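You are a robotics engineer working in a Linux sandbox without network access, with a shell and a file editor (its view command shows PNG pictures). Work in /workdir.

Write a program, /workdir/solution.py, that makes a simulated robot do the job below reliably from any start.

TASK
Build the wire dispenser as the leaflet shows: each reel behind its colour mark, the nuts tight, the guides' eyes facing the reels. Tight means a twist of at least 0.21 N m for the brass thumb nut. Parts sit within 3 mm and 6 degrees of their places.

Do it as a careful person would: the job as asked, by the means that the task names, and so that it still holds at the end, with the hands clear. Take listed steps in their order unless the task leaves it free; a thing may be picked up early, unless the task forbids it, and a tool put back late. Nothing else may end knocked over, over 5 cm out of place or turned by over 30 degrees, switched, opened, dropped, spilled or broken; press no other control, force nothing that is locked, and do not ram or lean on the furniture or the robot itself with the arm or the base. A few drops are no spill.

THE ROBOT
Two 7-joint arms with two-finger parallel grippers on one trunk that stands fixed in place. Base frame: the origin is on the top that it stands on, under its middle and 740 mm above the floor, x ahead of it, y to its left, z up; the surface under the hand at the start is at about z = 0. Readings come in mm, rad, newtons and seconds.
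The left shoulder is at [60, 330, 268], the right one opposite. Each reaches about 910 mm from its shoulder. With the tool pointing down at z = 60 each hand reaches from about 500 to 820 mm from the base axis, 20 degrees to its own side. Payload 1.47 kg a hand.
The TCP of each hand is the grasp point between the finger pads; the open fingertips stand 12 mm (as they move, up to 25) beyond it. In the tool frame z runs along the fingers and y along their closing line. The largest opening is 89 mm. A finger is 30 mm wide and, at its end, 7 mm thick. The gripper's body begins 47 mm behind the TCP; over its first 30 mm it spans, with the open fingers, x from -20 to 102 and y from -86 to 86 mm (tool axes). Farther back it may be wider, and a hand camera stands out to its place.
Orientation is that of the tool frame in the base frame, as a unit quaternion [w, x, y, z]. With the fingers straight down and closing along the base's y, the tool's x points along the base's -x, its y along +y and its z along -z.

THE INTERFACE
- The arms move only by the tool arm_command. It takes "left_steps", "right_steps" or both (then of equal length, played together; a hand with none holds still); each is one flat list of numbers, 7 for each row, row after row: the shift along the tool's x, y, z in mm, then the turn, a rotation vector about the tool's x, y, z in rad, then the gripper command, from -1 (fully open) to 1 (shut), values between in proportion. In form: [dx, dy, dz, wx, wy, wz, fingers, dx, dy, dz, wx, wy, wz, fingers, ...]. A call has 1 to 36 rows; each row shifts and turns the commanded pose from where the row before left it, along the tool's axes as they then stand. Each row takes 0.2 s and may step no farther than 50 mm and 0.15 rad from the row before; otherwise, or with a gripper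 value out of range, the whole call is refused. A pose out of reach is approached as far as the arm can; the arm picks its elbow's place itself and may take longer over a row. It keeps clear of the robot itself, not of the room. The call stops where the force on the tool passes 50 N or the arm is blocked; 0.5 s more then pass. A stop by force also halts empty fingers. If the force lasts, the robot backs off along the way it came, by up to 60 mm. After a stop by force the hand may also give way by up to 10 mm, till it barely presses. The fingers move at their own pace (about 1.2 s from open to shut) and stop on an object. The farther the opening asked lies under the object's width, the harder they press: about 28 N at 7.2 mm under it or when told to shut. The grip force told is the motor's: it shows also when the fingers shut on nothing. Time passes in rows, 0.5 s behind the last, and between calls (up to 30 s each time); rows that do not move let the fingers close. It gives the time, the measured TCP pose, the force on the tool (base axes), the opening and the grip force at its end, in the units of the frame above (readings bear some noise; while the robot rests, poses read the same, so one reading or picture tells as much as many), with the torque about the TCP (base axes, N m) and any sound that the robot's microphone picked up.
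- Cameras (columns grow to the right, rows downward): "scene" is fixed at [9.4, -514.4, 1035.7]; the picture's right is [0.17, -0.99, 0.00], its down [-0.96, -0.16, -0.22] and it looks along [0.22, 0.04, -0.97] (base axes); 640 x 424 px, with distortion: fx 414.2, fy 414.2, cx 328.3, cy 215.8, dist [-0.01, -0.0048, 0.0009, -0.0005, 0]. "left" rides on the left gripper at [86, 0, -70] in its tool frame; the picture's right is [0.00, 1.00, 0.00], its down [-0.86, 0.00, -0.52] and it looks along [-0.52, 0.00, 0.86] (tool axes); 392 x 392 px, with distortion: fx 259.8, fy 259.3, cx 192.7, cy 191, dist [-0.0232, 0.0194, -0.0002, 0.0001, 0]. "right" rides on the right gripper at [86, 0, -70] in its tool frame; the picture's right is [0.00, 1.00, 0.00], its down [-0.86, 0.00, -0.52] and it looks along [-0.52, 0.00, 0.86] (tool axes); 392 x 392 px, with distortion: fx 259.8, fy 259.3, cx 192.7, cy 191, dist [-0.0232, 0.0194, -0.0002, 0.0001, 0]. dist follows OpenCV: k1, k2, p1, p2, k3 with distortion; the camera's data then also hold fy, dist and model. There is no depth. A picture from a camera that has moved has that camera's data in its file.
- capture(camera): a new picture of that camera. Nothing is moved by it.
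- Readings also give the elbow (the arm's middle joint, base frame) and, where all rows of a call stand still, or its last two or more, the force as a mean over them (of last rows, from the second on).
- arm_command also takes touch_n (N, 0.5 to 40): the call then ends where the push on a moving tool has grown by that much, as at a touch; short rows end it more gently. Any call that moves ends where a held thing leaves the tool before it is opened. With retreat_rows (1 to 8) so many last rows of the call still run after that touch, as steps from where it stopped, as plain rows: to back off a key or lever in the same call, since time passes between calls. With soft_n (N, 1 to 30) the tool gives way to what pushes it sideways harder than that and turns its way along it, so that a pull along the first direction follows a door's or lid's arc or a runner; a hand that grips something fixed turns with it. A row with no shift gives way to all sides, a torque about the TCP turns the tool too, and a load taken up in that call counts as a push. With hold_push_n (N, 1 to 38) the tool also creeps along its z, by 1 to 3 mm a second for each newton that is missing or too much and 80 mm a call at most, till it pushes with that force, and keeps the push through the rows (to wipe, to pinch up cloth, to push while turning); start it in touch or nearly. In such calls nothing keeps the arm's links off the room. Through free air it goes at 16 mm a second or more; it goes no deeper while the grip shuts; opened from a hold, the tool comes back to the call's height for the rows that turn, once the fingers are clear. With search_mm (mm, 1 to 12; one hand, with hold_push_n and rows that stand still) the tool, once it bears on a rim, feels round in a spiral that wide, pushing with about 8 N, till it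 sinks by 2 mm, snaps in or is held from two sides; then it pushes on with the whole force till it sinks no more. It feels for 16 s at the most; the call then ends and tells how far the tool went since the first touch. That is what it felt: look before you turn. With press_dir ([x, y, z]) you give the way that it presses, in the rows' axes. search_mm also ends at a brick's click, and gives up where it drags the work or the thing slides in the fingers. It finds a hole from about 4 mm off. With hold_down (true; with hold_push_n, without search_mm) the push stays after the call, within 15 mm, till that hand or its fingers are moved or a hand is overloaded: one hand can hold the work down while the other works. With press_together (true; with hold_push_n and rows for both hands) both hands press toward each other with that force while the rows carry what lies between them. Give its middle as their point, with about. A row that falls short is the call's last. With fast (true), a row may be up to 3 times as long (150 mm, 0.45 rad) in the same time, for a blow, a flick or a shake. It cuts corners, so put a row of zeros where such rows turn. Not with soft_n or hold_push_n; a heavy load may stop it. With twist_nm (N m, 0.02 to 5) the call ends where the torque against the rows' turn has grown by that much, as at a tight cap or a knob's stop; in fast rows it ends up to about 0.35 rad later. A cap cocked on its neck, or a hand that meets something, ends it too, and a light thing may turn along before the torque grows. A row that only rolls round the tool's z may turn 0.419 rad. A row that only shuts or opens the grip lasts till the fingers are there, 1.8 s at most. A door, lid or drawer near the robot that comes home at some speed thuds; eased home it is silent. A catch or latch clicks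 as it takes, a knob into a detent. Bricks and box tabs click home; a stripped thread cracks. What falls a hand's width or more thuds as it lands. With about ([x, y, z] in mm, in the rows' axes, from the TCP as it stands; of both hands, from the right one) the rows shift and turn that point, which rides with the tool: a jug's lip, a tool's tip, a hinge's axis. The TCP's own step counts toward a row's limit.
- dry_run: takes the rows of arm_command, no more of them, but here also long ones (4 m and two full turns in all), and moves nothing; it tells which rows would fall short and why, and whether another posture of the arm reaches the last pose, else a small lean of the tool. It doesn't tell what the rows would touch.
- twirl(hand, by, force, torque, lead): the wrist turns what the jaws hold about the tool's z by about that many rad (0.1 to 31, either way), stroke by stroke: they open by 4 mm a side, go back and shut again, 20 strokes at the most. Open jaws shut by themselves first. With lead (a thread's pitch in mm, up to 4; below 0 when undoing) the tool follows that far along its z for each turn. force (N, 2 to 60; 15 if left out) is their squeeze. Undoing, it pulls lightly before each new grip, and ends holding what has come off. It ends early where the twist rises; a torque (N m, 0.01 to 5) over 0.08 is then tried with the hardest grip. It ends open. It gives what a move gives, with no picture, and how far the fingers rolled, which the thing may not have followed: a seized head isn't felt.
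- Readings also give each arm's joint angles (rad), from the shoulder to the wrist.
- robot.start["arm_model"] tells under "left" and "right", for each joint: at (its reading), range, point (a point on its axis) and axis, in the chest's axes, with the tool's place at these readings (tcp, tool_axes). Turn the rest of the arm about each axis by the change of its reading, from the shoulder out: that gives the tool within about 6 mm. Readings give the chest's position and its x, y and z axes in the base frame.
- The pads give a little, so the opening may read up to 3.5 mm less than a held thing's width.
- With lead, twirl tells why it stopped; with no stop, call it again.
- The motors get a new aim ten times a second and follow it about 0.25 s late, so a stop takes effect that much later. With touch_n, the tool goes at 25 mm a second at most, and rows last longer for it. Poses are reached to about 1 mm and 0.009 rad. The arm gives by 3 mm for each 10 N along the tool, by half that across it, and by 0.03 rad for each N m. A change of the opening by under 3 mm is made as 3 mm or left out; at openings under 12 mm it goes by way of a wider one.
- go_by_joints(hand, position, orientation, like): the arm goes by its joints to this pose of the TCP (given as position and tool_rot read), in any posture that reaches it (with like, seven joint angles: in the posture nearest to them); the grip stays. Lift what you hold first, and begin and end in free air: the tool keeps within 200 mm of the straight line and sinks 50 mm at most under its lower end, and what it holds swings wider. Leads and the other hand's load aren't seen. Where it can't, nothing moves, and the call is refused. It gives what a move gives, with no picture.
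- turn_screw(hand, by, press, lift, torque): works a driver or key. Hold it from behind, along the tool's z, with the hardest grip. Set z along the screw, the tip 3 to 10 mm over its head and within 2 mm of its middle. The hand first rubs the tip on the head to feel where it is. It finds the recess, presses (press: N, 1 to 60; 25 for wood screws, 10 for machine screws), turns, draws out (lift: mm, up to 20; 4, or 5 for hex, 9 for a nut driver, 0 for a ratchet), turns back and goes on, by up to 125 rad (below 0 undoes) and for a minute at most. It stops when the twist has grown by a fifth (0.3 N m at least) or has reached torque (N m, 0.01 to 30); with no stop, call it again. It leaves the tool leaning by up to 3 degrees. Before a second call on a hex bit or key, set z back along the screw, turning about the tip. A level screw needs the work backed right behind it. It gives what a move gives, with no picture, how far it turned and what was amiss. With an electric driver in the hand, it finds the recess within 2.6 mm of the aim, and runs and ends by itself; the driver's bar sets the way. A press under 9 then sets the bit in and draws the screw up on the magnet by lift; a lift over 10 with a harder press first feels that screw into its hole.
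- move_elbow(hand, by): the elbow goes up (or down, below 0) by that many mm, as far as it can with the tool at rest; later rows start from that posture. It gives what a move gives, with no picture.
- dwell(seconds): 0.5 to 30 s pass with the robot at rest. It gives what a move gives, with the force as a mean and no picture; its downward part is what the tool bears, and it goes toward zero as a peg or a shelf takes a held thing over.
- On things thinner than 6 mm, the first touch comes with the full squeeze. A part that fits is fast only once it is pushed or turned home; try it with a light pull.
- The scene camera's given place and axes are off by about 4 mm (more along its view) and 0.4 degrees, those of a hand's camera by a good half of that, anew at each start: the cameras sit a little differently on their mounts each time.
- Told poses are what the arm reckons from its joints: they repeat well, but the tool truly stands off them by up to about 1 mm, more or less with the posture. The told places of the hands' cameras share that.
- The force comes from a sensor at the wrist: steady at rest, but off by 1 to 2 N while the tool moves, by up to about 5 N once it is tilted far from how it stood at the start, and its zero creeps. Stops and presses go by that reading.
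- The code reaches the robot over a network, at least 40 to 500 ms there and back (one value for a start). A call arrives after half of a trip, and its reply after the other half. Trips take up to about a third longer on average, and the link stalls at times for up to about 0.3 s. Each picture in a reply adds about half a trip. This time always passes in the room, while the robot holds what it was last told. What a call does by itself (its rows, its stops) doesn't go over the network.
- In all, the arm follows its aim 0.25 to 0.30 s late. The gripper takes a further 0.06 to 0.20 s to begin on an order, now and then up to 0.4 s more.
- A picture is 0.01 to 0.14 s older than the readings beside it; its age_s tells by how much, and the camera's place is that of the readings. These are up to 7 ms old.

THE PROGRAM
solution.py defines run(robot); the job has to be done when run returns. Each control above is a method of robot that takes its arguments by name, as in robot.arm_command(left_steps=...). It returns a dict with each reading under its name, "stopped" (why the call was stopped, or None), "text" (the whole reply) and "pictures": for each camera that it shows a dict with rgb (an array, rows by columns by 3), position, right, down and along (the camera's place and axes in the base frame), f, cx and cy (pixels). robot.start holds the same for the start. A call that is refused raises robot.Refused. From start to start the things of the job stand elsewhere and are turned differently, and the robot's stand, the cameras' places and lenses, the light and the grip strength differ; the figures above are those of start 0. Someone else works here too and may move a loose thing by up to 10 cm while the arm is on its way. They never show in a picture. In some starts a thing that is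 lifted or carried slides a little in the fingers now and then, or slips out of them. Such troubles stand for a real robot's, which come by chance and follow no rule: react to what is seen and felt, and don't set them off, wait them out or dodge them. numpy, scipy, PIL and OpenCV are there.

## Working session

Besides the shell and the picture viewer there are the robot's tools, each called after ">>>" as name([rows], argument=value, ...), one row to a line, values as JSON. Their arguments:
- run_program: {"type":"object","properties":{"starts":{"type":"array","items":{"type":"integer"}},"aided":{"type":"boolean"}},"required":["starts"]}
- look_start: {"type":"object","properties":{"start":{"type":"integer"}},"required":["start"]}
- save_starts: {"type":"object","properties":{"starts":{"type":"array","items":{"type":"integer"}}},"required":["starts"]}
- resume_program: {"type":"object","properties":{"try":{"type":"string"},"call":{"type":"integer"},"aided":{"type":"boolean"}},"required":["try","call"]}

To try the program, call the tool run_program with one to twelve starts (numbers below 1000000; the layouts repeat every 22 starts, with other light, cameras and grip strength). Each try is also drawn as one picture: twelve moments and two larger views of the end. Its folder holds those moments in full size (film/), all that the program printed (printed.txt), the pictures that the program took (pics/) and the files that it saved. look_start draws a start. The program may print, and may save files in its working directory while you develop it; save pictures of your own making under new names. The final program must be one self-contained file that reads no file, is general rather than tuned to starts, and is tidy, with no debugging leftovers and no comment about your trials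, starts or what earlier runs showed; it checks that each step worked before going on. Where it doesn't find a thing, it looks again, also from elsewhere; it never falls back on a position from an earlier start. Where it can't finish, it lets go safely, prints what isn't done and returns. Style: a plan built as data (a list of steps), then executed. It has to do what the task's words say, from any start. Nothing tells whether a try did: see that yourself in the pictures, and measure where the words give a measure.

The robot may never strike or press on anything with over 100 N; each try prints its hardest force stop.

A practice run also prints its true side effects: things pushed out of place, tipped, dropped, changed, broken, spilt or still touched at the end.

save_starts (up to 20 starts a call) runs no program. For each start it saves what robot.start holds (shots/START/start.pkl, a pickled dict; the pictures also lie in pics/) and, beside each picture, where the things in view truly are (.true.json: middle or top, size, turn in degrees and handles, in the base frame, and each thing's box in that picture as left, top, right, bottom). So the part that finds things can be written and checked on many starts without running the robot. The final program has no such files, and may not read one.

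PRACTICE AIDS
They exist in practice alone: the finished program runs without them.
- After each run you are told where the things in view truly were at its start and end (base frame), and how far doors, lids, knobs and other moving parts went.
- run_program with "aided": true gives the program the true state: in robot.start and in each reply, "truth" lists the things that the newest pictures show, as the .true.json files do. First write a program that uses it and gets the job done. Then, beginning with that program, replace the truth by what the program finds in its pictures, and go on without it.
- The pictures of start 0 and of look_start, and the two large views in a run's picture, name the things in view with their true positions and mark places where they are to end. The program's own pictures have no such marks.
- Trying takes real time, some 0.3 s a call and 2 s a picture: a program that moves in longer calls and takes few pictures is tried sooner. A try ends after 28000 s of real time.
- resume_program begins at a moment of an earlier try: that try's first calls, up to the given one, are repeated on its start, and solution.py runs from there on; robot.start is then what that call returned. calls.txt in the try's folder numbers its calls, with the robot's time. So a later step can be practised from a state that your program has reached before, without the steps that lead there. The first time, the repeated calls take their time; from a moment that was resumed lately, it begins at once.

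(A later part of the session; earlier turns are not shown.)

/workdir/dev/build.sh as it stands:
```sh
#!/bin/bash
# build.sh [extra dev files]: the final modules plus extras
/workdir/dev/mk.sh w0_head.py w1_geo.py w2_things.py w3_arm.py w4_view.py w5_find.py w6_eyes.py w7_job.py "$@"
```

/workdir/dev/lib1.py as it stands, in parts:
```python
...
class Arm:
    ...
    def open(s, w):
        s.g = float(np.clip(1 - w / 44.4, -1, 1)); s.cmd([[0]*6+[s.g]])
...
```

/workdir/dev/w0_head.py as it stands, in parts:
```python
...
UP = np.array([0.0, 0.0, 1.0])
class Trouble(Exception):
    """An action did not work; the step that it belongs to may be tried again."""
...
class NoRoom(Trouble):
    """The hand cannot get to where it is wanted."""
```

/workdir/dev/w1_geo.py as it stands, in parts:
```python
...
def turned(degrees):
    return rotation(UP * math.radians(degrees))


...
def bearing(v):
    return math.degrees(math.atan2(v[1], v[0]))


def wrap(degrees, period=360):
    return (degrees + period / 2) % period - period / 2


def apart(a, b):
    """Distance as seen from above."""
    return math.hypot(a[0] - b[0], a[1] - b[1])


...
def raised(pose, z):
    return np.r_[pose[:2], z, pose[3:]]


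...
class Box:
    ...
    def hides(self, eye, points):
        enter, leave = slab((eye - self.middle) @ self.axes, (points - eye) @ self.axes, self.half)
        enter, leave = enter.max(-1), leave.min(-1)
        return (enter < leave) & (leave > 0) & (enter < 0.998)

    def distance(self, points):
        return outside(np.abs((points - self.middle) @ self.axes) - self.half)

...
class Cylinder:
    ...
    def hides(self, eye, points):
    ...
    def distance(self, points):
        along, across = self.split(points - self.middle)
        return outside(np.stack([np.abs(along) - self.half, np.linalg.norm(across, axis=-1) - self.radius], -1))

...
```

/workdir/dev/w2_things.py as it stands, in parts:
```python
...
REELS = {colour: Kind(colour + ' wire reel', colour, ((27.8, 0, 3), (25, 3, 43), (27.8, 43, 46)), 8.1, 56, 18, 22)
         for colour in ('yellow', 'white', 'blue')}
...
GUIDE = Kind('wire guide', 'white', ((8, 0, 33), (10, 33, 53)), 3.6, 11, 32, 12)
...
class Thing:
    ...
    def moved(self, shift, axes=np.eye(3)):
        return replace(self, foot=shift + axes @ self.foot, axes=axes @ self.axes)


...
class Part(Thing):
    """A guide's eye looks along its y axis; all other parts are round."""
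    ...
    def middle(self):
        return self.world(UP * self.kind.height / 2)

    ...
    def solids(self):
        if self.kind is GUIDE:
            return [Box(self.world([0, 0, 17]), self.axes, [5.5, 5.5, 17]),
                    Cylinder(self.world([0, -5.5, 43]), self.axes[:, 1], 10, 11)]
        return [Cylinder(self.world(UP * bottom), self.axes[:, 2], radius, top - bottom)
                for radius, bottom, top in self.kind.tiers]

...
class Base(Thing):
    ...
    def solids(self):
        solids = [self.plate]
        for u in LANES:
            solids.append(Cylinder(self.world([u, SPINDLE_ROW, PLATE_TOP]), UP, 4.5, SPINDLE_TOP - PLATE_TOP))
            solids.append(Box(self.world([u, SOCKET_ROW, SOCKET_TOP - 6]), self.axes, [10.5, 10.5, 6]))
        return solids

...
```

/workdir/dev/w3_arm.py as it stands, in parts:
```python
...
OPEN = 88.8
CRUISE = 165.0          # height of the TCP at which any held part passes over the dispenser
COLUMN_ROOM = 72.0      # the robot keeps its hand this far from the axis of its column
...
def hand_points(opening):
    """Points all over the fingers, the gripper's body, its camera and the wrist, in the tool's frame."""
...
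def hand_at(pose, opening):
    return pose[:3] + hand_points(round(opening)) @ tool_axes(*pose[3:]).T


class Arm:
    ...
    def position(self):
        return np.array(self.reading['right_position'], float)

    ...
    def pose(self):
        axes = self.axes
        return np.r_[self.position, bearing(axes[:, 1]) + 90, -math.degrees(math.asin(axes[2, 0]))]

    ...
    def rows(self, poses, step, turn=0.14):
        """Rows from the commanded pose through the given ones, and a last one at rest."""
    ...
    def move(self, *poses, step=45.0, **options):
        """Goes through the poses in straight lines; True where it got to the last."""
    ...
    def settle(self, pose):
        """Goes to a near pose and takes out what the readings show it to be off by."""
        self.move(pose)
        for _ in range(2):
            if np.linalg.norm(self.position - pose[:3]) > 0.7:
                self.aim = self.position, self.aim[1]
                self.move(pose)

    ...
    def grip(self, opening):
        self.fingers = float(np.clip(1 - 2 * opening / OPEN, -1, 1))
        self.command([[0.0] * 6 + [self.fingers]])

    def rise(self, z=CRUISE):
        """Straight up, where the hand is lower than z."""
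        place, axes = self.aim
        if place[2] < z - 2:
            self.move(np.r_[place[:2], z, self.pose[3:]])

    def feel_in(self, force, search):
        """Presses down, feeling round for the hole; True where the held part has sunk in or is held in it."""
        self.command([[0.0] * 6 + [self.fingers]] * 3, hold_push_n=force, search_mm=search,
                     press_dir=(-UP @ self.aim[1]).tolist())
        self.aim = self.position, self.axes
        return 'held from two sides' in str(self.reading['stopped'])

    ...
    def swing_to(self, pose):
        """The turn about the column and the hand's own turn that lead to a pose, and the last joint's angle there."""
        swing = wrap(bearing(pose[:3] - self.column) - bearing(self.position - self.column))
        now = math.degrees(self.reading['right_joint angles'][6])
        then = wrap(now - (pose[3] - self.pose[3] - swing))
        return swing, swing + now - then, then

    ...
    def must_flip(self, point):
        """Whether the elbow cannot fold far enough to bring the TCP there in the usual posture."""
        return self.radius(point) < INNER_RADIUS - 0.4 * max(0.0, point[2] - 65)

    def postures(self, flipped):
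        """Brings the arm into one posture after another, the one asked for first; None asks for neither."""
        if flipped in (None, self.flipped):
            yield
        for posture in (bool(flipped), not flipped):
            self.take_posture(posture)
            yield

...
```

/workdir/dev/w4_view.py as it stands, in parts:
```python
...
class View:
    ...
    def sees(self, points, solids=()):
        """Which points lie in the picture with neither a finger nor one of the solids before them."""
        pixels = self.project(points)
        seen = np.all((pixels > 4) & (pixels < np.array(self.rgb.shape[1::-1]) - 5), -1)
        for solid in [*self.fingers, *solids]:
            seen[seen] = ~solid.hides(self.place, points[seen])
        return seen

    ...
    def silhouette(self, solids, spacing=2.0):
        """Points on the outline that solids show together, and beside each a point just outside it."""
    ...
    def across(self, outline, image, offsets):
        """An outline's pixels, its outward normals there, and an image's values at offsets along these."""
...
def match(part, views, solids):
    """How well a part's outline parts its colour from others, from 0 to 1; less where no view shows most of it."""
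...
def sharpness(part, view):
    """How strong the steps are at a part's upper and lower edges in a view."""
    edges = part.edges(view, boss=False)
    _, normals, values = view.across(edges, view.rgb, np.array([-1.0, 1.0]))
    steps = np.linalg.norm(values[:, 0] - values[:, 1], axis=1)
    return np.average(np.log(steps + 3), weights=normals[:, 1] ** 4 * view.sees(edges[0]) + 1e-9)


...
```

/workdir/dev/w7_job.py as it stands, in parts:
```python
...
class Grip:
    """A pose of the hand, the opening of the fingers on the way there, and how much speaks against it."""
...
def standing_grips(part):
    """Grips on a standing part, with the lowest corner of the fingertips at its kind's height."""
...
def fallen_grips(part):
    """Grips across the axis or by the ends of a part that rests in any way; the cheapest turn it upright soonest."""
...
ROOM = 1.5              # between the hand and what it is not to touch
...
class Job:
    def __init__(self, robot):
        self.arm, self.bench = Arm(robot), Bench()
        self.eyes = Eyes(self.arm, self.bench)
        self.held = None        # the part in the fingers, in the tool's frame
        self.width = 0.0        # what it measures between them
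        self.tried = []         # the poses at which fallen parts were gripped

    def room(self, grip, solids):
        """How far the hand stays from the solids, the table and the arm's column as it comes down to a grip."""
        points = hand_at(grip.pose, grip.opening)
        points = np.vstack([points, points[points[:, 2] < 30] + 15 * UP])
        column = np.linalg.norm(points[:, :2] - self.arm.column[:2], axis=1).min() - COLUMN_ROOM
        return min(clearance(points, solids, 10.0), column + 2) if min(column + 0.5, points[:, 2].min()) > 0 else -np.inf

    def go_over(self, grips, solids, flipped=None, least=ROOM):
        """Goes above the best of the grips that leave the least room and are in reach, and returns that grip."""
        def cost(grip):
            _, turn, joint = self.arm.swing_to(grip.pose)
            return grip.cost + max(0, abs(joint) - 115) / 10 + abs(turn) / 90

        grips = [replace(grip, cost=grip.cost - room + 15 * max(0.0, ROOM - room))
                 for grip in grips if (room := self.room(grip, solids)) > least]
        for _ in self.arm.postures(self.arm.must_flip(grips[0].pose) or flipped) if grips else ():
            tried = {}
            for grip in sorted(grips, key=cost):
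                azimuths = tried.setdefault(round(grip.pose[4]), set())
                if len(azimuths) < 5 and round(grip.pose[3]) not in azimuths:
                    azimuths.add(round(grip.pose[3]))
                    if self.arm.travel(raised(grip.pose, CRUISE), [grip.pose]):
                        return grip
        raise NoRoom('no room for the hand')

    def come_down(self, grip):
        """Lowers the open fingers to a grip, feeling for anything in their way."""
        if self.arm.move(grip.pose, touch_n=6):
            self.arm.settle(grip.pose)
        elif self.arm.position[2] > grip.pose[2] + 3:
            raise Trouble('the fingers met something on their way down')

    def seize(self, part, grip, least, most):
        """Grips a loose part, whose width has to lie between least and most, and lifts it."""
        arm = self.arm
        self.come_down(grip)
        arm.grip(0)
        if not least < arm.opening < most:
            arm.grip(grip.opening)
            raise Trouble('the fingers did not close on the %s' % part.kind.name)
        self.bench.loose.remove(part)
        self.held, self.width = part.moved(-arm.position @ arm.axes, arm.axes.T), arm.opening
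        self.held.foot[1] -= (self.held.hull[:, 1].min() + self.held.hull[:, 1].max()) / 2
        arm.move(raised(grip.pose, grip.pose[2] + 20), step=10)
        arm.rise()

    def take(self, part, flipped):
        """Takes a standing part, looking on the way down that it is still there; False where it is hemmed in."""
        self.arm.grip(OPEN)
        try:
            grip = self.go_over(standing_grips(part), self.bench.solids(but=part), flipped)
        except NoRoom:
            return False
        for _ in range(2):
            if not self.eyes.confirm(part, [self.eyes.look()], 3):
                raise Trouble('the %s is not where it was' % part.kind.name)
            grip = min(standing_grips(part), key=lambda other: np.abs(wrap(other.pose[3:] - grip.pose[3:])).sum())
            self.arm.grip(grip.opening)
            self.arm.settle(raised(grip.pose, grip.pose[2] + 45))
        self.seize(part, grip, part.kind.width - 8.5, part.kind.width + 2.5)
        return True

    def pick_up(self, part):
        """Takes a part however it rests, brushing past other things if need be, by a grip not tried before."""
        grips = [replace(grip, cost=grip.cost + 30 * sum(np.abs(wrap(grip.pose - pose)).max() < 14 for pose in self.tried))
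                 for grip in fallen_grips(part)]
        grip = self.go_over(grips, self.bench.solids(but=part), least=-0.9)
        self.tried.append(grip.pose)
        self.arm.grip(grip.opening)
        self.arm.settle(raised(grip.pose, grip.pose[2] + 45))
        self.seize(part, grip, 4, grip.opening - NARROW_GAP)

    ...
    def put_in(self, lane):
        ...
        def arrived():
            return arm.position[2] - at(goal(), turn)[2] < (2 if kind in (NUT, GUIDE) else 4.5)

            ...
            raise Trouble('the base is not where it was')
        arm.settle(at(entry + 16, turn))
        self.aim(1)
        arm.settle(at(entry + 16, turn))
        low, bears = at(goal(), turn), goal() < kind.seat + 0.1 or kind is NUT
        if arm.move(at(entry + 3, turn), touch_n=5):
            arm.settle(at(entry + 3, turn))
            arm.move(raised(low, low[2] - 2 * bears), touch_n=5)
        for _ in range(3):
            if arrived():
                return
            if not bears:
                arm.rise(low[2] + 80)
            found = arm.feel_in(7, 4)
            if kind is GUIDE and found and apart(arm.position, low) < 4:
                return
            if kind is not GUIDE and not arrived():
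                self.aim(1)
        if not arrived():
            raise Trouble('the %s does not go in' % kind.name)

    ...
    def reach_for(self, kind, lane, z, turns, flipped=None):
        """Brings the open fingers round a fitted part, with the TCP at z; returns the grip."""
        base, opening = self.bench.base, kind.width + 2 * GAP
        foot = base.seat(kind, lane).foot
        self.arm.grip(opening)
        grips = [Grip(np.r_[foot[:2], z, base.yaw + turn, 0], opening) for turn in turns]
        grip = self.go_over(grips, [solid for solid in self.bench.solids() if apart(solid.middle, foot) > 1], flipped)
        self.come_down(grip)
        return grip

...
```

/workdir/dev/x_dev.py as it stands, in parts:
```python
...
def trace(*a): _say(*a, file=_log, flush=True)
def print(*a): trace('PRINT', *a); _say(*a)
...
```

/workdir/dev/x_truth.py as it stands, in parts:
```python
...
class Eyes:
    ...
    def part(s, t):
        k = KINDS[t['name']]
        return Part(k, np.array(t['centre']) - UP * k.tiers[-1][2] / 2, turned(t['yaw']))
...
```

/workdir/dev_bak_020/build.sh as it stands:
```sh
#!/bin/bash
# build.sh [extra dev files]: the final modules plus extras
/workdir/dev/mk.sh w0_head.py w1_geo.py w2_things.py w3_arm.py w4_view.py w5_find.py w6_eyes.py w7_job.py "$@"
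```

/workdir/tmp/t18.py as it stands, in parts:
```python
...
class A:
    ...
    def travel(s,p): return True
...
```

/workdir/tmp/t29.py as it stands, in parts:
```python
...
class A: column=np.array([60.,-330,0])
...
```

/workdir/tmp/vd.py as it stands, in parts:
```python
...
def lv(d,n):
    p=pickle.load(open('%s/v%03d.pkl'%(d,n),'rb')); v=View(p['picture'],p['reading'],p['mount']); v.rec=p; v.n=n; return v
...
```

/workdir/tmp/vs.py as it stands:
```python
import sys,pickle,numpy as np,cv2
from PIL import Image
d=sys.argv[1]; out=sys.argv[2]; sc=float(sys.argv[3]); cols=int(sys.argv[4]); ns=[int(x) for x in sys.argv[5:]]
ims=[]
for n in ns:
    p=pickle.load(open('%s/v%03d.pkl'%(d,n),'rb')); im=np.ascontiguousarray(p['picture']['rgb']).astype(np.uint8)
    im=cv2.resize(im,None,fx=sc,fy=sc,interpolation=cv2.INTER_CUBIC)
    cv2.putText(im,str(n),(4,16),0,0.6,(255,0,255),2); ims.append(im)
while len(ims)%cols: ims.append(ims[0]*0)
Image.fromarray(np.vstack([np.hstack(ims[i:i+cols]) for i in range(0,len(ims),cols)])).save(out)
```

View /workdir/tmp/a.png

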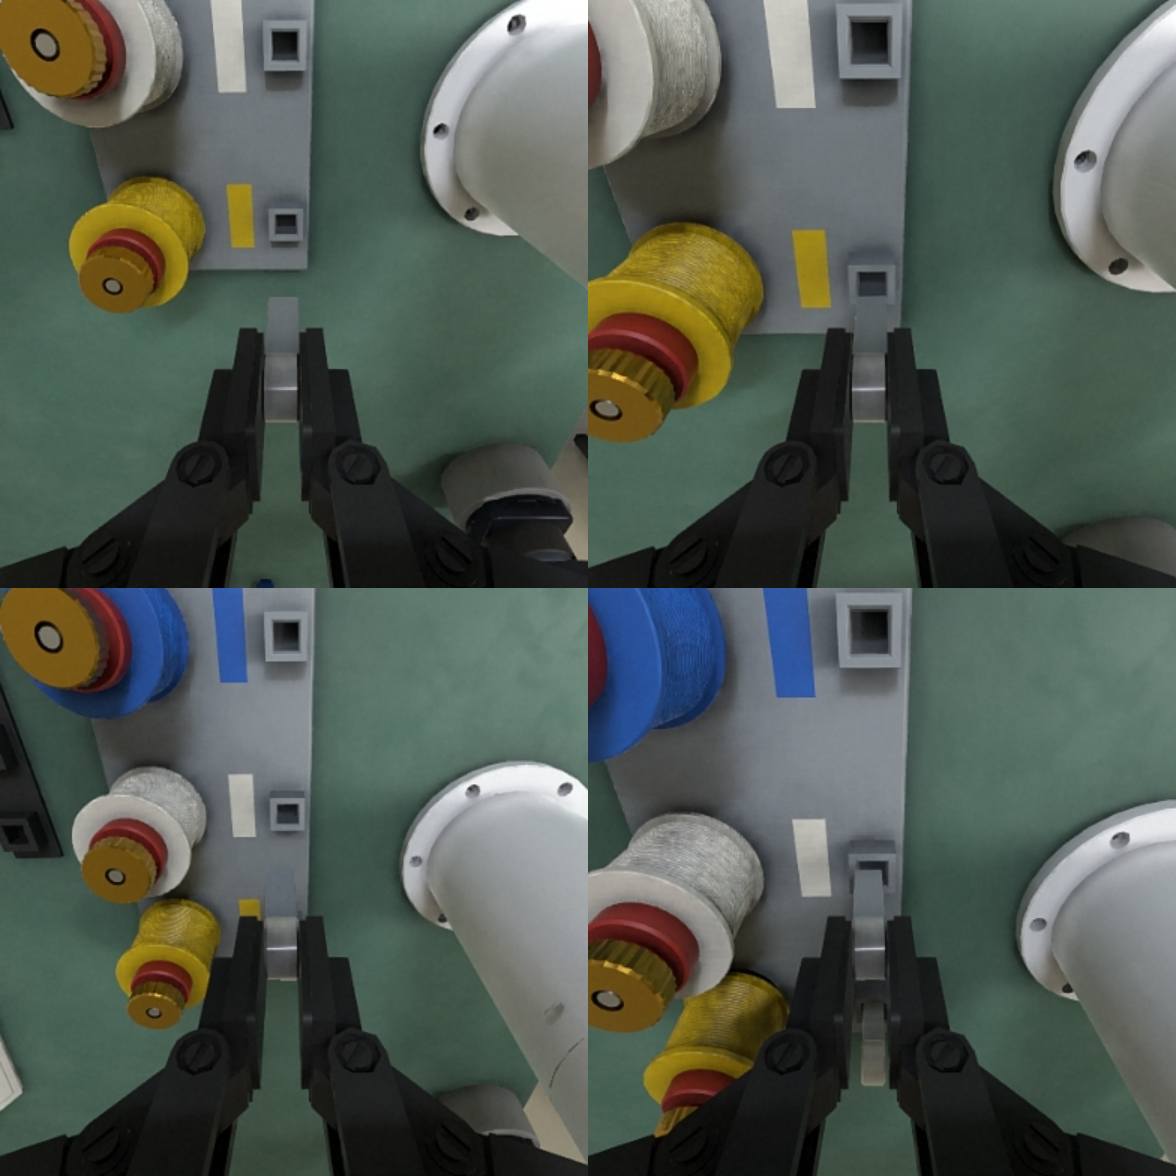

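```bash
cd /workdir && cat > tmp/t31.py <<'E'
# slide scan for held guides
import os; os.environ['MODS']='w0_head w1_geo w2_things w3_arm w4_view w5_find w6_eyes w7_job'
exec(open('/workdir/tmp/vd.py').read())
def sharp(part, view, mode):
    if mode==0: return sharpness(part,view)
    post, ring = part.solids()
    e1=view.silhouette([ring],1.0); e2=view.silhouette([post],1.0); e2=e2[:,~ring.hides(view.place,e2[0])&(ring.distance(e2[0])>2)]
    edges=np.hstack([e1,e2])
    _, normals, values = view.across(edges, view.rgb, np.array([-1.0, 1.0]))
    steps = np.linalg.norm(values[:, 0] - values[:, 1], axis=1)
    return np.average(np.log(steps + 3), weights=normals[:, 1] ** 4 * view.sees(edges[0]) + 1e-9)
S=np.arange(-6,16,0.5); R=[]
for f in sorted(glob.glob('runs/02[0-4]_start*/trace.txt')):
    d=os.path.dirname(f)
    for line in open(f):
        m=re.match(r'\s+find_base v(\d+) (\d) <wire guide \[(.*?)\] tilt 180',line)
        if not m: continue
        v=lv(d,int(m[1])); T=[t for t in v.rec['truth'] or [] if t['name']=='wire guide']
        if not T: continue
        p=Part(v.tcp+v.tool@[0,0,57.],turned(bearing(v.tool[:,0])),GUIDE)
        t=min(T,key=lambda t:np.linalg.norm(t['centre']-p.middle)); true=p.middle[2]-0.5-t['centre'][2]
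        if abs(true)>20: continue
        out=[]
        for mode in (0,1):
            sc=np.array([sharp(p.moved(-UP*s),v,mode) for s in S]); i=sc.argmax(); out+=[S[i]-true,sc[i],sc[i]-sc[np.abs(S-S[i])>2.5].max()]
        R.append([int(m[2]),true]+out)
        if abs(out[3])>2 or abs(true)>2: print(d,m[1],m[2],np.array(R[-1]))
R=np.array(R); print(len(R))
for lee in (3,1):
    r=R[R[:,0]==lee]; print(lee,len(r),'bad0',(abs(r[:,2])>2).sum(),'bad1',(abs(r[:,5])>2).sum(),'min score',r[:,6].min(),'margins',np.percentile(r[:,7],[0,10,50]).round(2).tolist())
E
python tmp/t31.py
```

```text
runs/020_start24 83 1 [ 1.  -0.8 14.3  3.9  0.4 14.3  3.2  0.2]
runs/020_start24 88 1 [ 1.   0.5 14.5  3.8  0.2 14.5  3.2  0. ]
runs/020_start29 91 3 [ 3.   0.1 15.4  3.5  0.3 15.4  3.   0. ]
runs/020_start29 92 1 [ 1.   0.2 15.3  4.1  0.7 15.3  3.4  0.2]
runs/020_start29 97 1 [ 1.  -0.7 15.7  3.8  0.3 15.7  3.2  0.2]
runs/020_start29 102 1 [ 1.  -0.9 15.4  4.4  1.1 14.9  3.6  0.8]
runs/021_start41 93 3 [ 3.   0.5 15.   3.8  0.3 15.   3.2  0. ]
runs/022_start44 112 3 [ 3.  -0.2 12.2  3.4  0.3 14.2  2.8  0. ]
runs/022_start44 118 1 [ 1.  -0.3 15.3  3.8  0.2 15.3  3.1  0.1]
runs/022_start44 123 1 [ 1.  -0.6 14.1  4.4  1.1 14.6  3.4  0.5]
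runs/022_start46 109 3 [ 3.  -0.6  5.1  3.2  0.3  5.6  2.9  0.2]
runs/023_start54 167 3 [ 3.  -0.3 12.8  3.7  0.6 12.8  3.2  0.2]
runs/023_start56 142 3 [ 3.  12.6  2.9  3.6  1.4  2.4  3.4  0.8]
runs/023_start56 143 1 [ 1.  11.9  3.6  3.5  1.   1.6  3.2  0.6]
runs/023_start56 148 1 [ 1.   0.6 14.9  4.9  1.3 14.9  3.8  0.4]
runs/023_start56 153 1 [ 1.  -0.1 15.1  4.7  1.1 15.1  3.7  0.6]
runs/023_start57 107 3 [ 3.  -0.4 12.4  4.   0.3 12.4  3.4  0.2]
runs/023_start57 108 1 [ 1.  -1.1 15.1  4.3  0.1 14.6  3.6  0.1]
runs/023_start57 117 1 [ 1.  -1.  15.5  4.2  0.2 15.5  3.5  0. ]
runs/023_start59 125 3 [ 3.  -0.5 13.5  3.6  1.1 13.5  3.1  0.5]
runs/023_start59 135 3 [ 3.  -0.7  2.7  4.1  0.8  2.7  3.7  0.9]
runs/023_start59 136 1 [ 1.  -0.6  1.6  3.8  0.1  2.6  3.7  0.5]
runs/024_start61 76 1 [ 1.  -0.4 15.4  4.3  0.4 15.4  3.4  0.1]
runs/024_start61 81 1 [ 1.  -0.8 15.8  4.6  1.3 15.8  3.6  0.6]
runs/024_start61 86 1 [ 1.  -1.1 15.6  4.4  0.8 15.6  3.4  0.3]
runs/024_start63 81 1 [ 1.  -0.4 15.4  4.1  0.2 15.4  3.5  0.2]
runs/024_start64 85 3 [ 3.  11.8  1.2  2.9  0.8  0.2  3.1  0.4]
runs/024_start64 86 1 [ 1.  11.9  0.1  3.6  0.8  0.1  3.3  0.4]
runs/024_start66 80 3 [ 3.  -0.8 14.3  3.7  0.2 14.3  3.1  0. ]
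runs/024_start68 96 3 [ 3.   0.  -4.   4.   0.9 -4.   3.7  0.6]
runs/024_start69 110 3 [ 3.   0.4 15.1  4.4  0.9 15.1  3.5  0.2]
runs/024_start69 121 1 [ 1.   0.9 14.6  4.1  0.1  2.1  3.6  0.4]
runs/024_start70 90 3 [ 3.  -0.7 15.2  4.2  0.7 15.2  3.5  0.3]
runs/024_start70 96 1 [ 1.  -0.9 15.4  4.3  0.2 15.4  3.6  0.1]
runs/024_start70 101 1 [ 1.  -0.4 13.9  4.4  0.6 13.9  3.6  0.3]
runs/024_start71 97 1 [ 1.  -0.4 14.9  4.2  0.7 14.9  3.4  0.2]
runs/024_start71 102 1 [ 1.  -0.6 15.1  3.8  0.6 15.1  3.1  0.3]
runs/024_start80 80 3 [ 3.  -0.1 15.1  3.9  0.5 15.1  3.3  0.1]
126
3 66 bad0 22 bad1 14 min score 2.7951952836318723 margins [0.01, 0.11, 0.41]
1 60 bad0 32 bad1 21 min score 2.9067856980050877 margins [0.01, 0.07, 0.34]
```

```bash
cd /workdir && python - <<'E'
p='dev/w7_job.py'; s=open(p).read()
old="""        for _ in range(3):
            if arrived():
                return
            if not bears:
                arm.rise(low[2] + 80)
            found = arm.feel_in(7, 4)
            if kind is GUIDE and found and apart(arm.position, low) < 4:
                return
"""
new="""        first_stop = arm.position[2]
        for _ in range(3):
            if arrived():
                return
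            if not bears:
                arm.rise(low[2] + 80)
            found = arm.feel_in(7, 4) or arm.position[2] < first_stop - 9
            if kind is GUIDE and found and apart(arm.position, low) < 4:
                return
"""
assert old in s
open(p,'w').write(s.replace(old,new))
E
sed -n 170,190p runs/024_start62/calls.txt | cut -c1-200; grep -n -A3 "== reel 3" runs/024_start62/trace.txt | cut -c1-300; grep -m1 "call 183" runs/024_start62/trace.txt; python tmp/vs.py runs/024_start62 tmp/a.png 1.5 2 35 36
```

```text
170 240.8 s arm_command
171 242.0 s arm_command
172 243.2 s arm_command
173 244.4 s arm_command
174 248.5 s arm_command
175 249.7 s arm_command
176 251.2 s arm_command
177 251.5 s capture
178 253.1 s arm_command
179 253.3 s dry_run
180 256.7 s arm_command
181 256.9 s capture
182 258.5 s arm_command
183 259.7 s arm_command
184 260.7 s arm_command
185 261.6 s arm_command
186 261.9 s capture
187 263.0 s arm_command
188 264.0 s arm_command
189 265.0 s arm_command
190 266.0 s arm_command
74:== reel 3 t 251.2 call 177
75-  go_over None -> <[ 151.4 -269.5   43.8   15.0   24.0] open 72 cost -3> [ 2.1 -1.0 -1.1  2.7  2.7 -1.3 -1.9]
76-  confirm <blue wire reel [ 151.2 -269.9    0.0] tilt 0 yaw 0> -> True v35 q 0.86 0.98
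77-   call 183 arm_command [ 150.8 -269.9  102.2] right hand out of reach, approached as far as the arm can: row 2 (row 2: the arm would meet the robot's body; short by 13.0 mm and 0.0 rad)
   call 183 arm_command [ 150.8 -269.9  102.2] right hand out of reach, approached as far as the arm can: row 2 (row 2: the arm would meet the robot's body; short by 13.0 mm and 0.0 rad)
```

View /workdir/runs/024_start62/film.png

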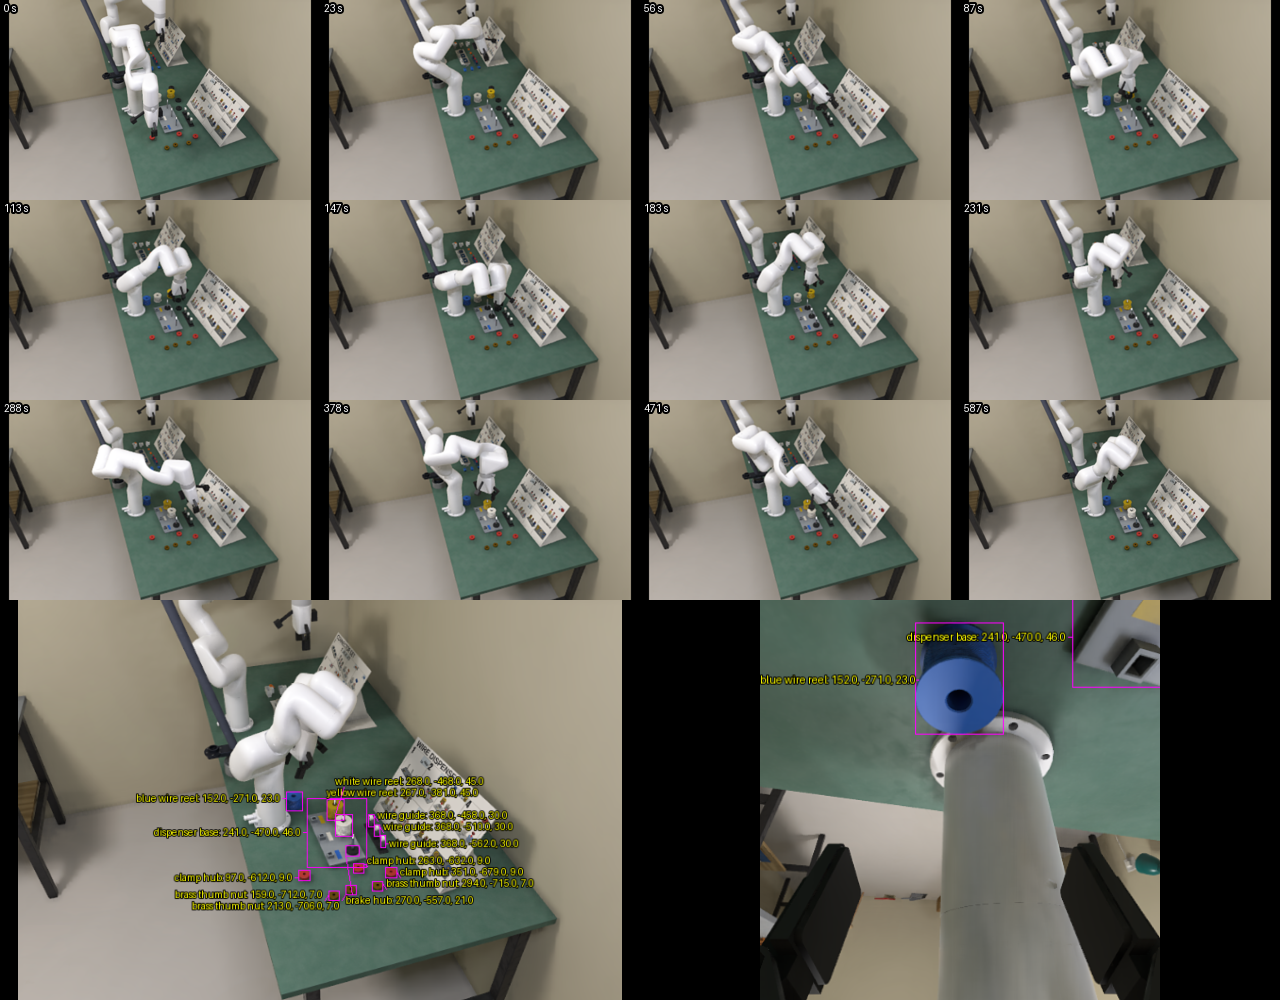

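```bash
cd /workdir && cat > dev/x_exp.py <<'E'


def run(robot):
    job = Job(robot); arm = job.arm
    np.set_printoptions(precision=2, suppress=True, linewidth=200)
    part = Part(np.array([151.2, -269.9, 0]), np.eye(3), REELS['blue'])
    grips = {(g.pose[3], g.pose[4]): g for g in standing_grips(part)}
    def dry(poses, step):
        t = robot.dry_run(right_steps=np.ravel(arm.rows(poses, step=step, turn=0.6)).tolist())['text']
        return t[t.index('row'):][:130].replace('\n', '|') if 'fall short' in t else 'ok'
    def real(pose):
        ok = arm.move(pose)
        return ok, arm.position[2], np.array(arm.reading['right_joint angles']), np.array(arm.reading['right_elbow'])
    g = grips[15, 24]
    print('start', arm.pose, arm.opening, arm.reading['right_joint angles'])
    print('open long', dry([g.pose], 200)); print('open short', dry([g.pose], 15))
    arm.grip(72)
    print('72 long', dry([g.pose], 200)); print('72 short', dry([g.pose], 15))
    for az, lean in ((15, 24), (30, 24), (45, 24), (60, 24), (30, 12)):
        g = grips[az, lean]
        arm.rise(); arm.move(raised(g.pose, CRUISE))
        print(az, lean, 'room %.1f' % job.room(g, []), dry([g.pose], 200), '/', dry([g.pose], 15), real(raised(g.pose, 75)))
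    arm.rise()
E
dev/build.sh x_exp.py
```

```text
(no output)
```

>>> resume_program(try="024_start62", call=180)

```text
start 62: the program ran to its end; ended at 283 s after 30 calls; force stops 0; side effects: none; picture: runs/025_start62/film.png
truly, at the start (base frame, mm): dispenser base middle [241.0, -470.0, 46.0], turned -89.0 degrees; brake hub middle [345.0, -396.0, 9.0], turned -169.0 degrees; yellow wire reel middle [337.0, -246.0, 23.0], turned -167.0 degrees; clamp hub middle [97.0, -612.0, 9.0], turned -149.0 degrees; wire guide middle [368.0, -458.0, 30.0], turned -90.0 degrees; brake hub middle [371.0, -312.0, 9.0], turned -180.0 degrees; white wire reel middle [232.0, -263.0, 23.0], turned -178.0 degrees; clamp hub middle [263.0, -632.0, 9.0], turned 177.0 degrees; wire guide middle [368.0, -510.0, 30.0], turned -90.0 degrees; brake hub middle [371.0, -157.0, 9.0], turned 167.0 degrees; blue wire reel middle [152.0, -271.0, 23.0], turned 166.0 degrees; clamp hub middle [351.0, -679.0, 9.0], turned 165.0 degrees; wire guide middle [368.0, -562.0, 30.0], turned -90.0 degrees; brass thumb nut middle [159.0, -712.0, 7.0], turned 155.0 degrees; brass thumb nut middle [294.0, -715.0, 7.0], turned -179.0 degrees; brass thumb nut middle [213.0, -706.0, 7.0], turned 172.0 degrees
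truly, at the end (base frame, mm): dispenser base middle [241.0, -470.0, 46.0], turned -89.0 degrees; brake hub middle [270.0, -557.0, 21.0], turned 176.0 degrees; yellow wire reel middle [267.0, -381.0, 45.0], turned -165.0 degrees; clamp hub middle [97.0, -612.0, 9.0], turned -149.0 degrees; wire guide middle [368.0, -458.0, 30.0], turned -90.0 degrees; brake hub middle [268.0, -469.0, 21.0], turned -179.0 degrees; white wire reel middle [268.0, -468.0, 45.0], turned 167.0 degrees; clamp hub middle [263.0, -632.0, 9.0], turned 177.0 degrees; wire guide middle [368.0, -510.0, 30.0], turned -90.0 degrees; brake hub middle [267.0, -382.0, 21.0], turned 169.0 degrees; blue wire reel middle [152.0, -271.0, 23.0], turned 166.0 degrees; clamp hub middle [351.0, -679.0, 9.0], turned 165.0 degrees; wire guide middle [368.0, -562.0, 30.0], turned -90.0 degrees; brass thumb nut middle [159.0, -712.0, 7.0], turned 155.0 degrees; brass thumb nut middle [294.0, -715.0, 7.0], turned -179.0 degrees; brass thumb nut middle [213.0, -706.0, 7.0], turned 172.0 degrees
start [ 150.8  -270.2   164.9    15.08   24.01] 88.7 [2.059, -0.965, -1.107, 2.684, 2.662, -1.332, -1.904]
open long ok
open short ok
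72 long row 1, 2 (row 1: the arm would meet the robot's body; short by 58.0 mm and 0.0 rad; another posture of the arm reaches the last po
72 short row 5, 6, 7, 8, 9 (row 5: the arm would meet the robot's body; short by 3.0 mm and 0.0 rad; another posture of the arm reaches the
15 24 room 10.0 row 1, 2 (row 1: the arm would meet the robot's body; short by 57.0 mm and 0.0 rad; another posture of the arm reaches the last po / row 5, 6, 7, 8, 9 (row 5: the arm would meet the robot's body; short by 3.0 mm and 0.0 rad; another posture of the arm reaches the (False, np.float64(101.9), array([ 2.15, -0.93, -1.35,  2.75,  2.5 , -1.16, -1.9 ]), array([ 228., -492.,  453.]))
30 24 room 10.0 ok / ok (True, np.float64(75.4), array([ 2.36, -0.93, -1.48,  2.77,  2.38, -1.14, -1.97]), array([ 262.1, -455.9,  446.9]))
45 24 room 10.0 ok / ok (True, np.float64(75.2), array([ 2.49, -0.93, -1.48,  2.78,  2.34, -1.18, -2.07]), array([ 276.9, -429. ,  446.1]))
60 24 room 6.5 ok / ok (True, np.float64(75.2), array([ 2.61, -0.93, -1.48,  2.81,  2.3 , -1.21, -2.17]), array([ 287. , -402.8,  446.8]))
30 12 room -inf ok / ok (True, np.float64(75.3), array([ 2.17, -0.88, -1.2 ,  2.92,  2.35, -1.04, -1.91]), array([ 221. , -478.1,  469.9]))
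```

```bash
cd /workdir && cat > dev/x_exp.py <<'E'


def run(robot):
    job = Job(robot); arm = job.arm
    np.set_printoptions(precision=2, suppress=True, linewidth=200)
    part = Part(np.array([151.2, -269.9, 0]), np.eye(3), REELS['blue'])
    grips = {(g.pose[3], g.pose[4]): g for g in standing_grips(part)}
    def dry(poses, opening):
        keep, arm.fingers = arm.fingers, float(np.clip(1 - 2 * opening / OPEN, -1, 1))
        t = robot.dry_run(right_steps=np.ravel(arm.rows(poses, step=200, turn=0.6)).tolist())['text']
        arm.fingers = keep
        return ('B' if "robot's body" in t else 'R') if 'fall short' in t else 'ok'
    g = grips[15, 24]
    print('now open', [dry([g.pose], w) for w in (88.8, 72, 56)])
    for w in (88.8, 80, 72, 56, 30):
        arm.grip(w)
        print('now', w, [dry([g.pose], x) for x in (88.8, 72)],
              ' '.join('%d/%d:%s(%.0f)' % (az, lean, dry([raised(grips[az, lean].pose, CRUISE), grips[az, lean].pose], w), max(-9, job.room(replace(grips[az, lean], opening=w), []))) for lean in (24, 12) for az in (0, 15, 30, 45, 60, 75)))
E
dev/build.sh x_exp.py
```

```text
(no output)
```

>>> resume_program(try="024_start62", call=180)

```text
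start 62: the program ran to its end; ended at 280 s after 78 calls; force stops 0; side effects: none; picture: runs/026_start62/film.png
truly, at the start (base frame, mm): dispenser base middle [241.0, -470.0, 46.0], turned -89.0 degrees; brake hub middle [345.0, -396.0, 9.0], turned -169.0 degrees; yellow wire reel middle [337.0, -246.0, 23.0], turned -167.0 degrees; clamp hub middle [97.0, -612.0, 9.0], turned -149.0 degrees; wire guide middle [368.0, -458.0, 30.0], turned -90.0 degrees; brake hub middle [371.0, -312.0, 9.0], turned -180.0 degrees; white wire reel middle [232.0, -263.0, 23.0], turned -178.0 degrees; clamp hub middle [263.0, -632.0, 9.0], turned 177.0 degrees; wire guide middle [368.0, -510.0, 30.0], turned -90.0 degrees; brake hub middle [371.0, -157.0, 9.0], turned 167.0 degrees; blue wire reel middle [152.0, -271.0, 23.0], turned 166.0 degrees; clamp hub middle [351.0, -679.0, 9.0], turned 165.0 degrees; wire guide middle [368.0, -562.0, 30.0], turned -90.0 degrees; brass thumb nut middle [159.0, -712.0, 7.0], turned 155.0 degrees; brass thumb nut middle [294.0, -715.0, 7.0], turned -179.0 degrees; brass thumb nut middle [213.0, -706.0, 7.0], turned 172.0 degrees
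truly, at the end (base frame, mm): dispenser base middle [241.0, -470.0, 46.0], turned -89.0 degrees; brake hub middle [270.0, -557.0, 21.0], turned 176.0 degrees; yellow wire reel middle [267.0, -381.0, 45.0], turned -165.0 degrees; clamp hub middle [97.0, -612.0, 9.0], turned -149.0 degrees; wire guide middle [368.0, -458.0, 30.0], turned -90.0 degrees; white wire reel middle [268.0, -468.0, 45.0], turned 167.0 degrees; clamp hub middle [263.0, -632.0, 9.0], turned 177.0 degrees; wire guide middle [368.0, -510.0, 30.0], turned -90.0 degrees; blue wire reel middle [152.0, -271.0, 23.0], turned 166.0 degrees; clamp hub middle [351.0, -679.0, 9.0], turned 165.0 degrees; wire guide middle [368.0, -562.0, 30.0], turned -90.0 degrees; brass thumb nut middle [159.0, -712.0, 7.0], turned 155.0 degrees; brass thumb nut middle [294.0, -715.0, 7.0], turned -179.0 degrees; brass thumb nut middle [213.0, -706.0, 7.0], turned 172.0 degrees; small latch lock middle [360.0, 210.0, 19.0], turned -90.0 degrees; leaflet middle [529.0, 350.0, 133.0], turned -90.0 degrees
now open ['ok', 'ok', 'ok']
now 88.8 ['ok', 'ok'] 0/24:B(3) 15/24:ok(10) 30/24:ok(10) 45/24:ok(10) 60/24:ok(9) 75/24:B(-9) 0/12:B(-9) 15/12:B(-9) 30/12:ok(-9) 45/12:ok(-9) 60/12:B(-9) 75/12:B(-9)
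now 80 ['ok', 'ok'] 0/24:B(2) 15/24:ok(10) 30/24:ok(10) 45/24:ok(10) 60/24:ok(7) 75/24:B(-9) 0/12:B(-9) 15/12:B(-9) 30/12:ok(-9) 45/12:ok(-9) 60/12:B(-9) 75/12:B(-9)
now 72 ['B', 'B'] 0/24:B(2) 15/24:B(10) 30/24:ok(10) 45/24:ok(10) 60/24:ok(7) 75/24:B(-9) 0/12:B(-9) 15/12:B(-9) 30/12:ok(-9) 45/12:ok(-9) 60/12:B(-9) 75/12:B(-9)
now 56 ['B', 'B'] 0/24:B(3) 15/24:B(10) 30/24:ok(10) 45/24:ok(10) 60/24:ok(6) 75/24:B(-9) 0/12:B(-9) 15/12:B(-9) 30/12:ok(-9) 45/12:ok(-9) 60/12:B(-9) 75/12:B(-9)
now 30 ['B', 'B'] 0/24:B(7) 15/24:B(10) 30/24:ok(10) 45/24:ok(10) 60/24:ok(8) 75/24:B(6) 0/12:B(-9) 15/12:B(-9) 30/12:ok(-9) 45/12:ok(-9) 60/12:B(-9) 75/12:B(-9)
```

```bash
cd /workdir && cat >> tmp/t29.py <<'E'
print()
R.sort(key=lambda r:-r[1])
for r in [r for r in R if r[0]>-0.9][:8]: print('%.1f %.1f'%r[:2],r[2].pose,r[2].opening,r[3],r[4])
part = Part(np.array([151.2, -269.9, 0]), np.eye(3), REELS['blue'])
grips = {(g.pose[3], g.pose[4]): g for g in standing_grips(part)}
for lean in (24,12):
  for az in (0,15,30,45,60,75):
    P=hand_at(grips[az,lean].pose,72); col=np.linalg.norm(P[:,:2]-A.column[:2],axis=1); print(az,lean,'%.1f'%(col.min()-COLUMN_ROOM),hand_points(72)[col.argmin()])
E
python tmp/t29.py | tail -21
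```

```text
-0.9 -16.0 [ 172.8 -338.    22.8   -6.8    0. ] 62.317255326774884 [ -57.     6.3 -122. ] 144.80796484223885
-0.2 -24.7 [ 172.4 -338.    28.1  173.2  -30. ] 62.31725532677488 [110.   -5.3 -60. ] 135.09567548098838
-0.8 -39.9 [ 160.4 -363.    27.    53.2  -60. ] 35.635200588210566 [ -5.3 -68.  -35.8] 40.220274734408406
0.3 -41.8 [ 180.7 -339.    26.2  173.2  -15. ] 62.31725532677488 [110.   -5.3 -60. ] 112.62140346807092
3.8 -45.4 [ 177.1 -338.5   26.2  173.2  -15. ] 62.31725532677488 [110.   -5.3 -60. ] 112.62140346807092
5.4 -46.9 [ 175.7 -338.4   28.6  173.2  -15. ] 62.31725532677488 [110.   -5.3 -60. ] 114.99872142350449
1.1 -47.7 [ 171.3 -336.8   27.3  158.2  -15. ] 62.37581565340612 [110. -16. -60.] 113.68007155123641
1.1 -47.7 [ 171.3 -336.8   28.   158.2  -15. ] 62.37581565340612 [110. -16. -60.] 114.46546688837245
0 24 -0.2 [-16.   43.5  17.9]
15 24 10.3 [-16.   36.   17.9]
30 24 18.9 [-57.    6.3 -82. ]
45 24 14.8 [-16.  -36.   17.9]
60 24 4.5 [-16.  -43.5  17.9]
75 24 -5.0 [-16.  -43.5  17.9]
0 12 -6.4 [-57.  19. -82.]
15 12 -6.6 [-57.  19. -82.]
30 12 -3.1 [-57.    6.3 -82. ]
45 12 -5.0 [-57. -19. -82.]
60 12 -7.1 [-57. -19. -82.]
75 12 -7.2 [-38. -53. -90.]
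```

```bash
cd /workdir && python - <<'E'
p='dev/w7_job.py'; s=open(p).read()
def rep(old,new):
    global s
    assert s.count(old)==1,old
    s=s.replace(old,new)
rep("""        self.tried = []         # the poses at which fallen parts were gripped
""","""        self.tried = []         # the poses of grips that are better not used again
""")
old=s[s.index("    def go_over"):s.index("    def seize")]
rep(old,'''    def go_over(self, grips, solids, flipped=None, least=ROOM):
        """Goes above the best of the grips that leave the least room and are in reach, and returns that grip.

        An empty hand takes the grip's opening first, since what is in reach depends on it.
        """
        def cost(grip):
            _, turn, joint = arm.swing_to(grip.pose)
            repeats = sum(np.abs(wrap(grip.pose - pose)).max() < 14 for pose in self.tried)
            return grip.cost + max(0, abs(joint) - 115) / 10 + abs(turn) / 90 + 30 * repeats

        arm = self.arm
        grips = [replace(grip, cost=grip.cost - room + 15 * max(0.0, ROOM - room))
                 for grip in grips if (room := self.room(grip, solids)) > least]
        for _ in arm.postures(arm.must_flip(grips[0].pose) or flipped) if grips else ():
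            asked = {}
            for grip in sorted(grips, key=cost):
                azimuths = asked.setdefault(round(grip.pose[4]), set())
                if len(azimuths) < 5 and round(grip.pose[3]) not in azimuths:
                    azimuths.add(round(grip.pose[3]))
                    if self.held is None and abs(arm.opening - grip.opening) > 3:
                        arm.grip(grip.opening)
                    if arm.travel(raised(grip.pose, CRUISE), [grip.pose]):
                        return grip
        raise NoRoom('no room for the hand')

    def come_down(self, grip):
        """Lowers the open fingers to a grip, feeling for anything in their way."""
        if self.arm.move(grip.pose, touch_n=6):
            self.arm.settle(grip.pose)
        elif self.arm.position[2] > grip.pose[2] + 3:
            self.tried.append(grip.pose)
            raise Trouble('the fingers were stopped on their way down')

''')
rep('''        self.arm.grip(OPEN)
        try:
            grip = self.go_over(standing_grips''','''        try:
            grip = self.go_over(standing_grips''')
rep('''            self.arm.grip(grip.opening)
            self.arm.settle(raised(grip.pose, grip.pose[2] + 45))
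        self.seize''','''            self.arm.settle(raised(grip.pose, grip.pose[2] + 45))
        self.seize''')
rep('''        grips = [replace(grip, cost=grip.cost + 30 * sum(np.abs(wrap(grip.pose - pose)).max() < 14 for pose in self.tried))
                 for grip in fallen_grips(part)]
        grip = self.go_over(grips, self.bench.solids(but=part), least=-0.9)
        self.tried.append(grip.pose)
        self.arm.grip(grip.opening)
''','''        grip = self.go_over(fallen_grips(part), self.bench.solids(but=part), least=-0.9)
        self.tried.append(grip.pose)
''')
rep('''        self.arm.grip(opening)
        grips = [Grip(np.r_[foot''','''        grips = [Grip(np.r_[foot''')
open(p,'w').write(s)
E
grep -n "arm.grip" dev/w7_job.py
```

```text
126:                        arm.grip(grip.opening)
143:        arm.grip(0)
145:            arm.grip(grip.opening)
178:        self.arm.grip(self.width + 2 * GAP)
224:            self.arm.grip(OPEN)
287:        self.arm.grip(OPEN)
347:        arm.grip(grip.opening)
362:            arm.grip(0)
365:            arm.grip(grip.opening)
367:            arm.grip(OPEN)
```

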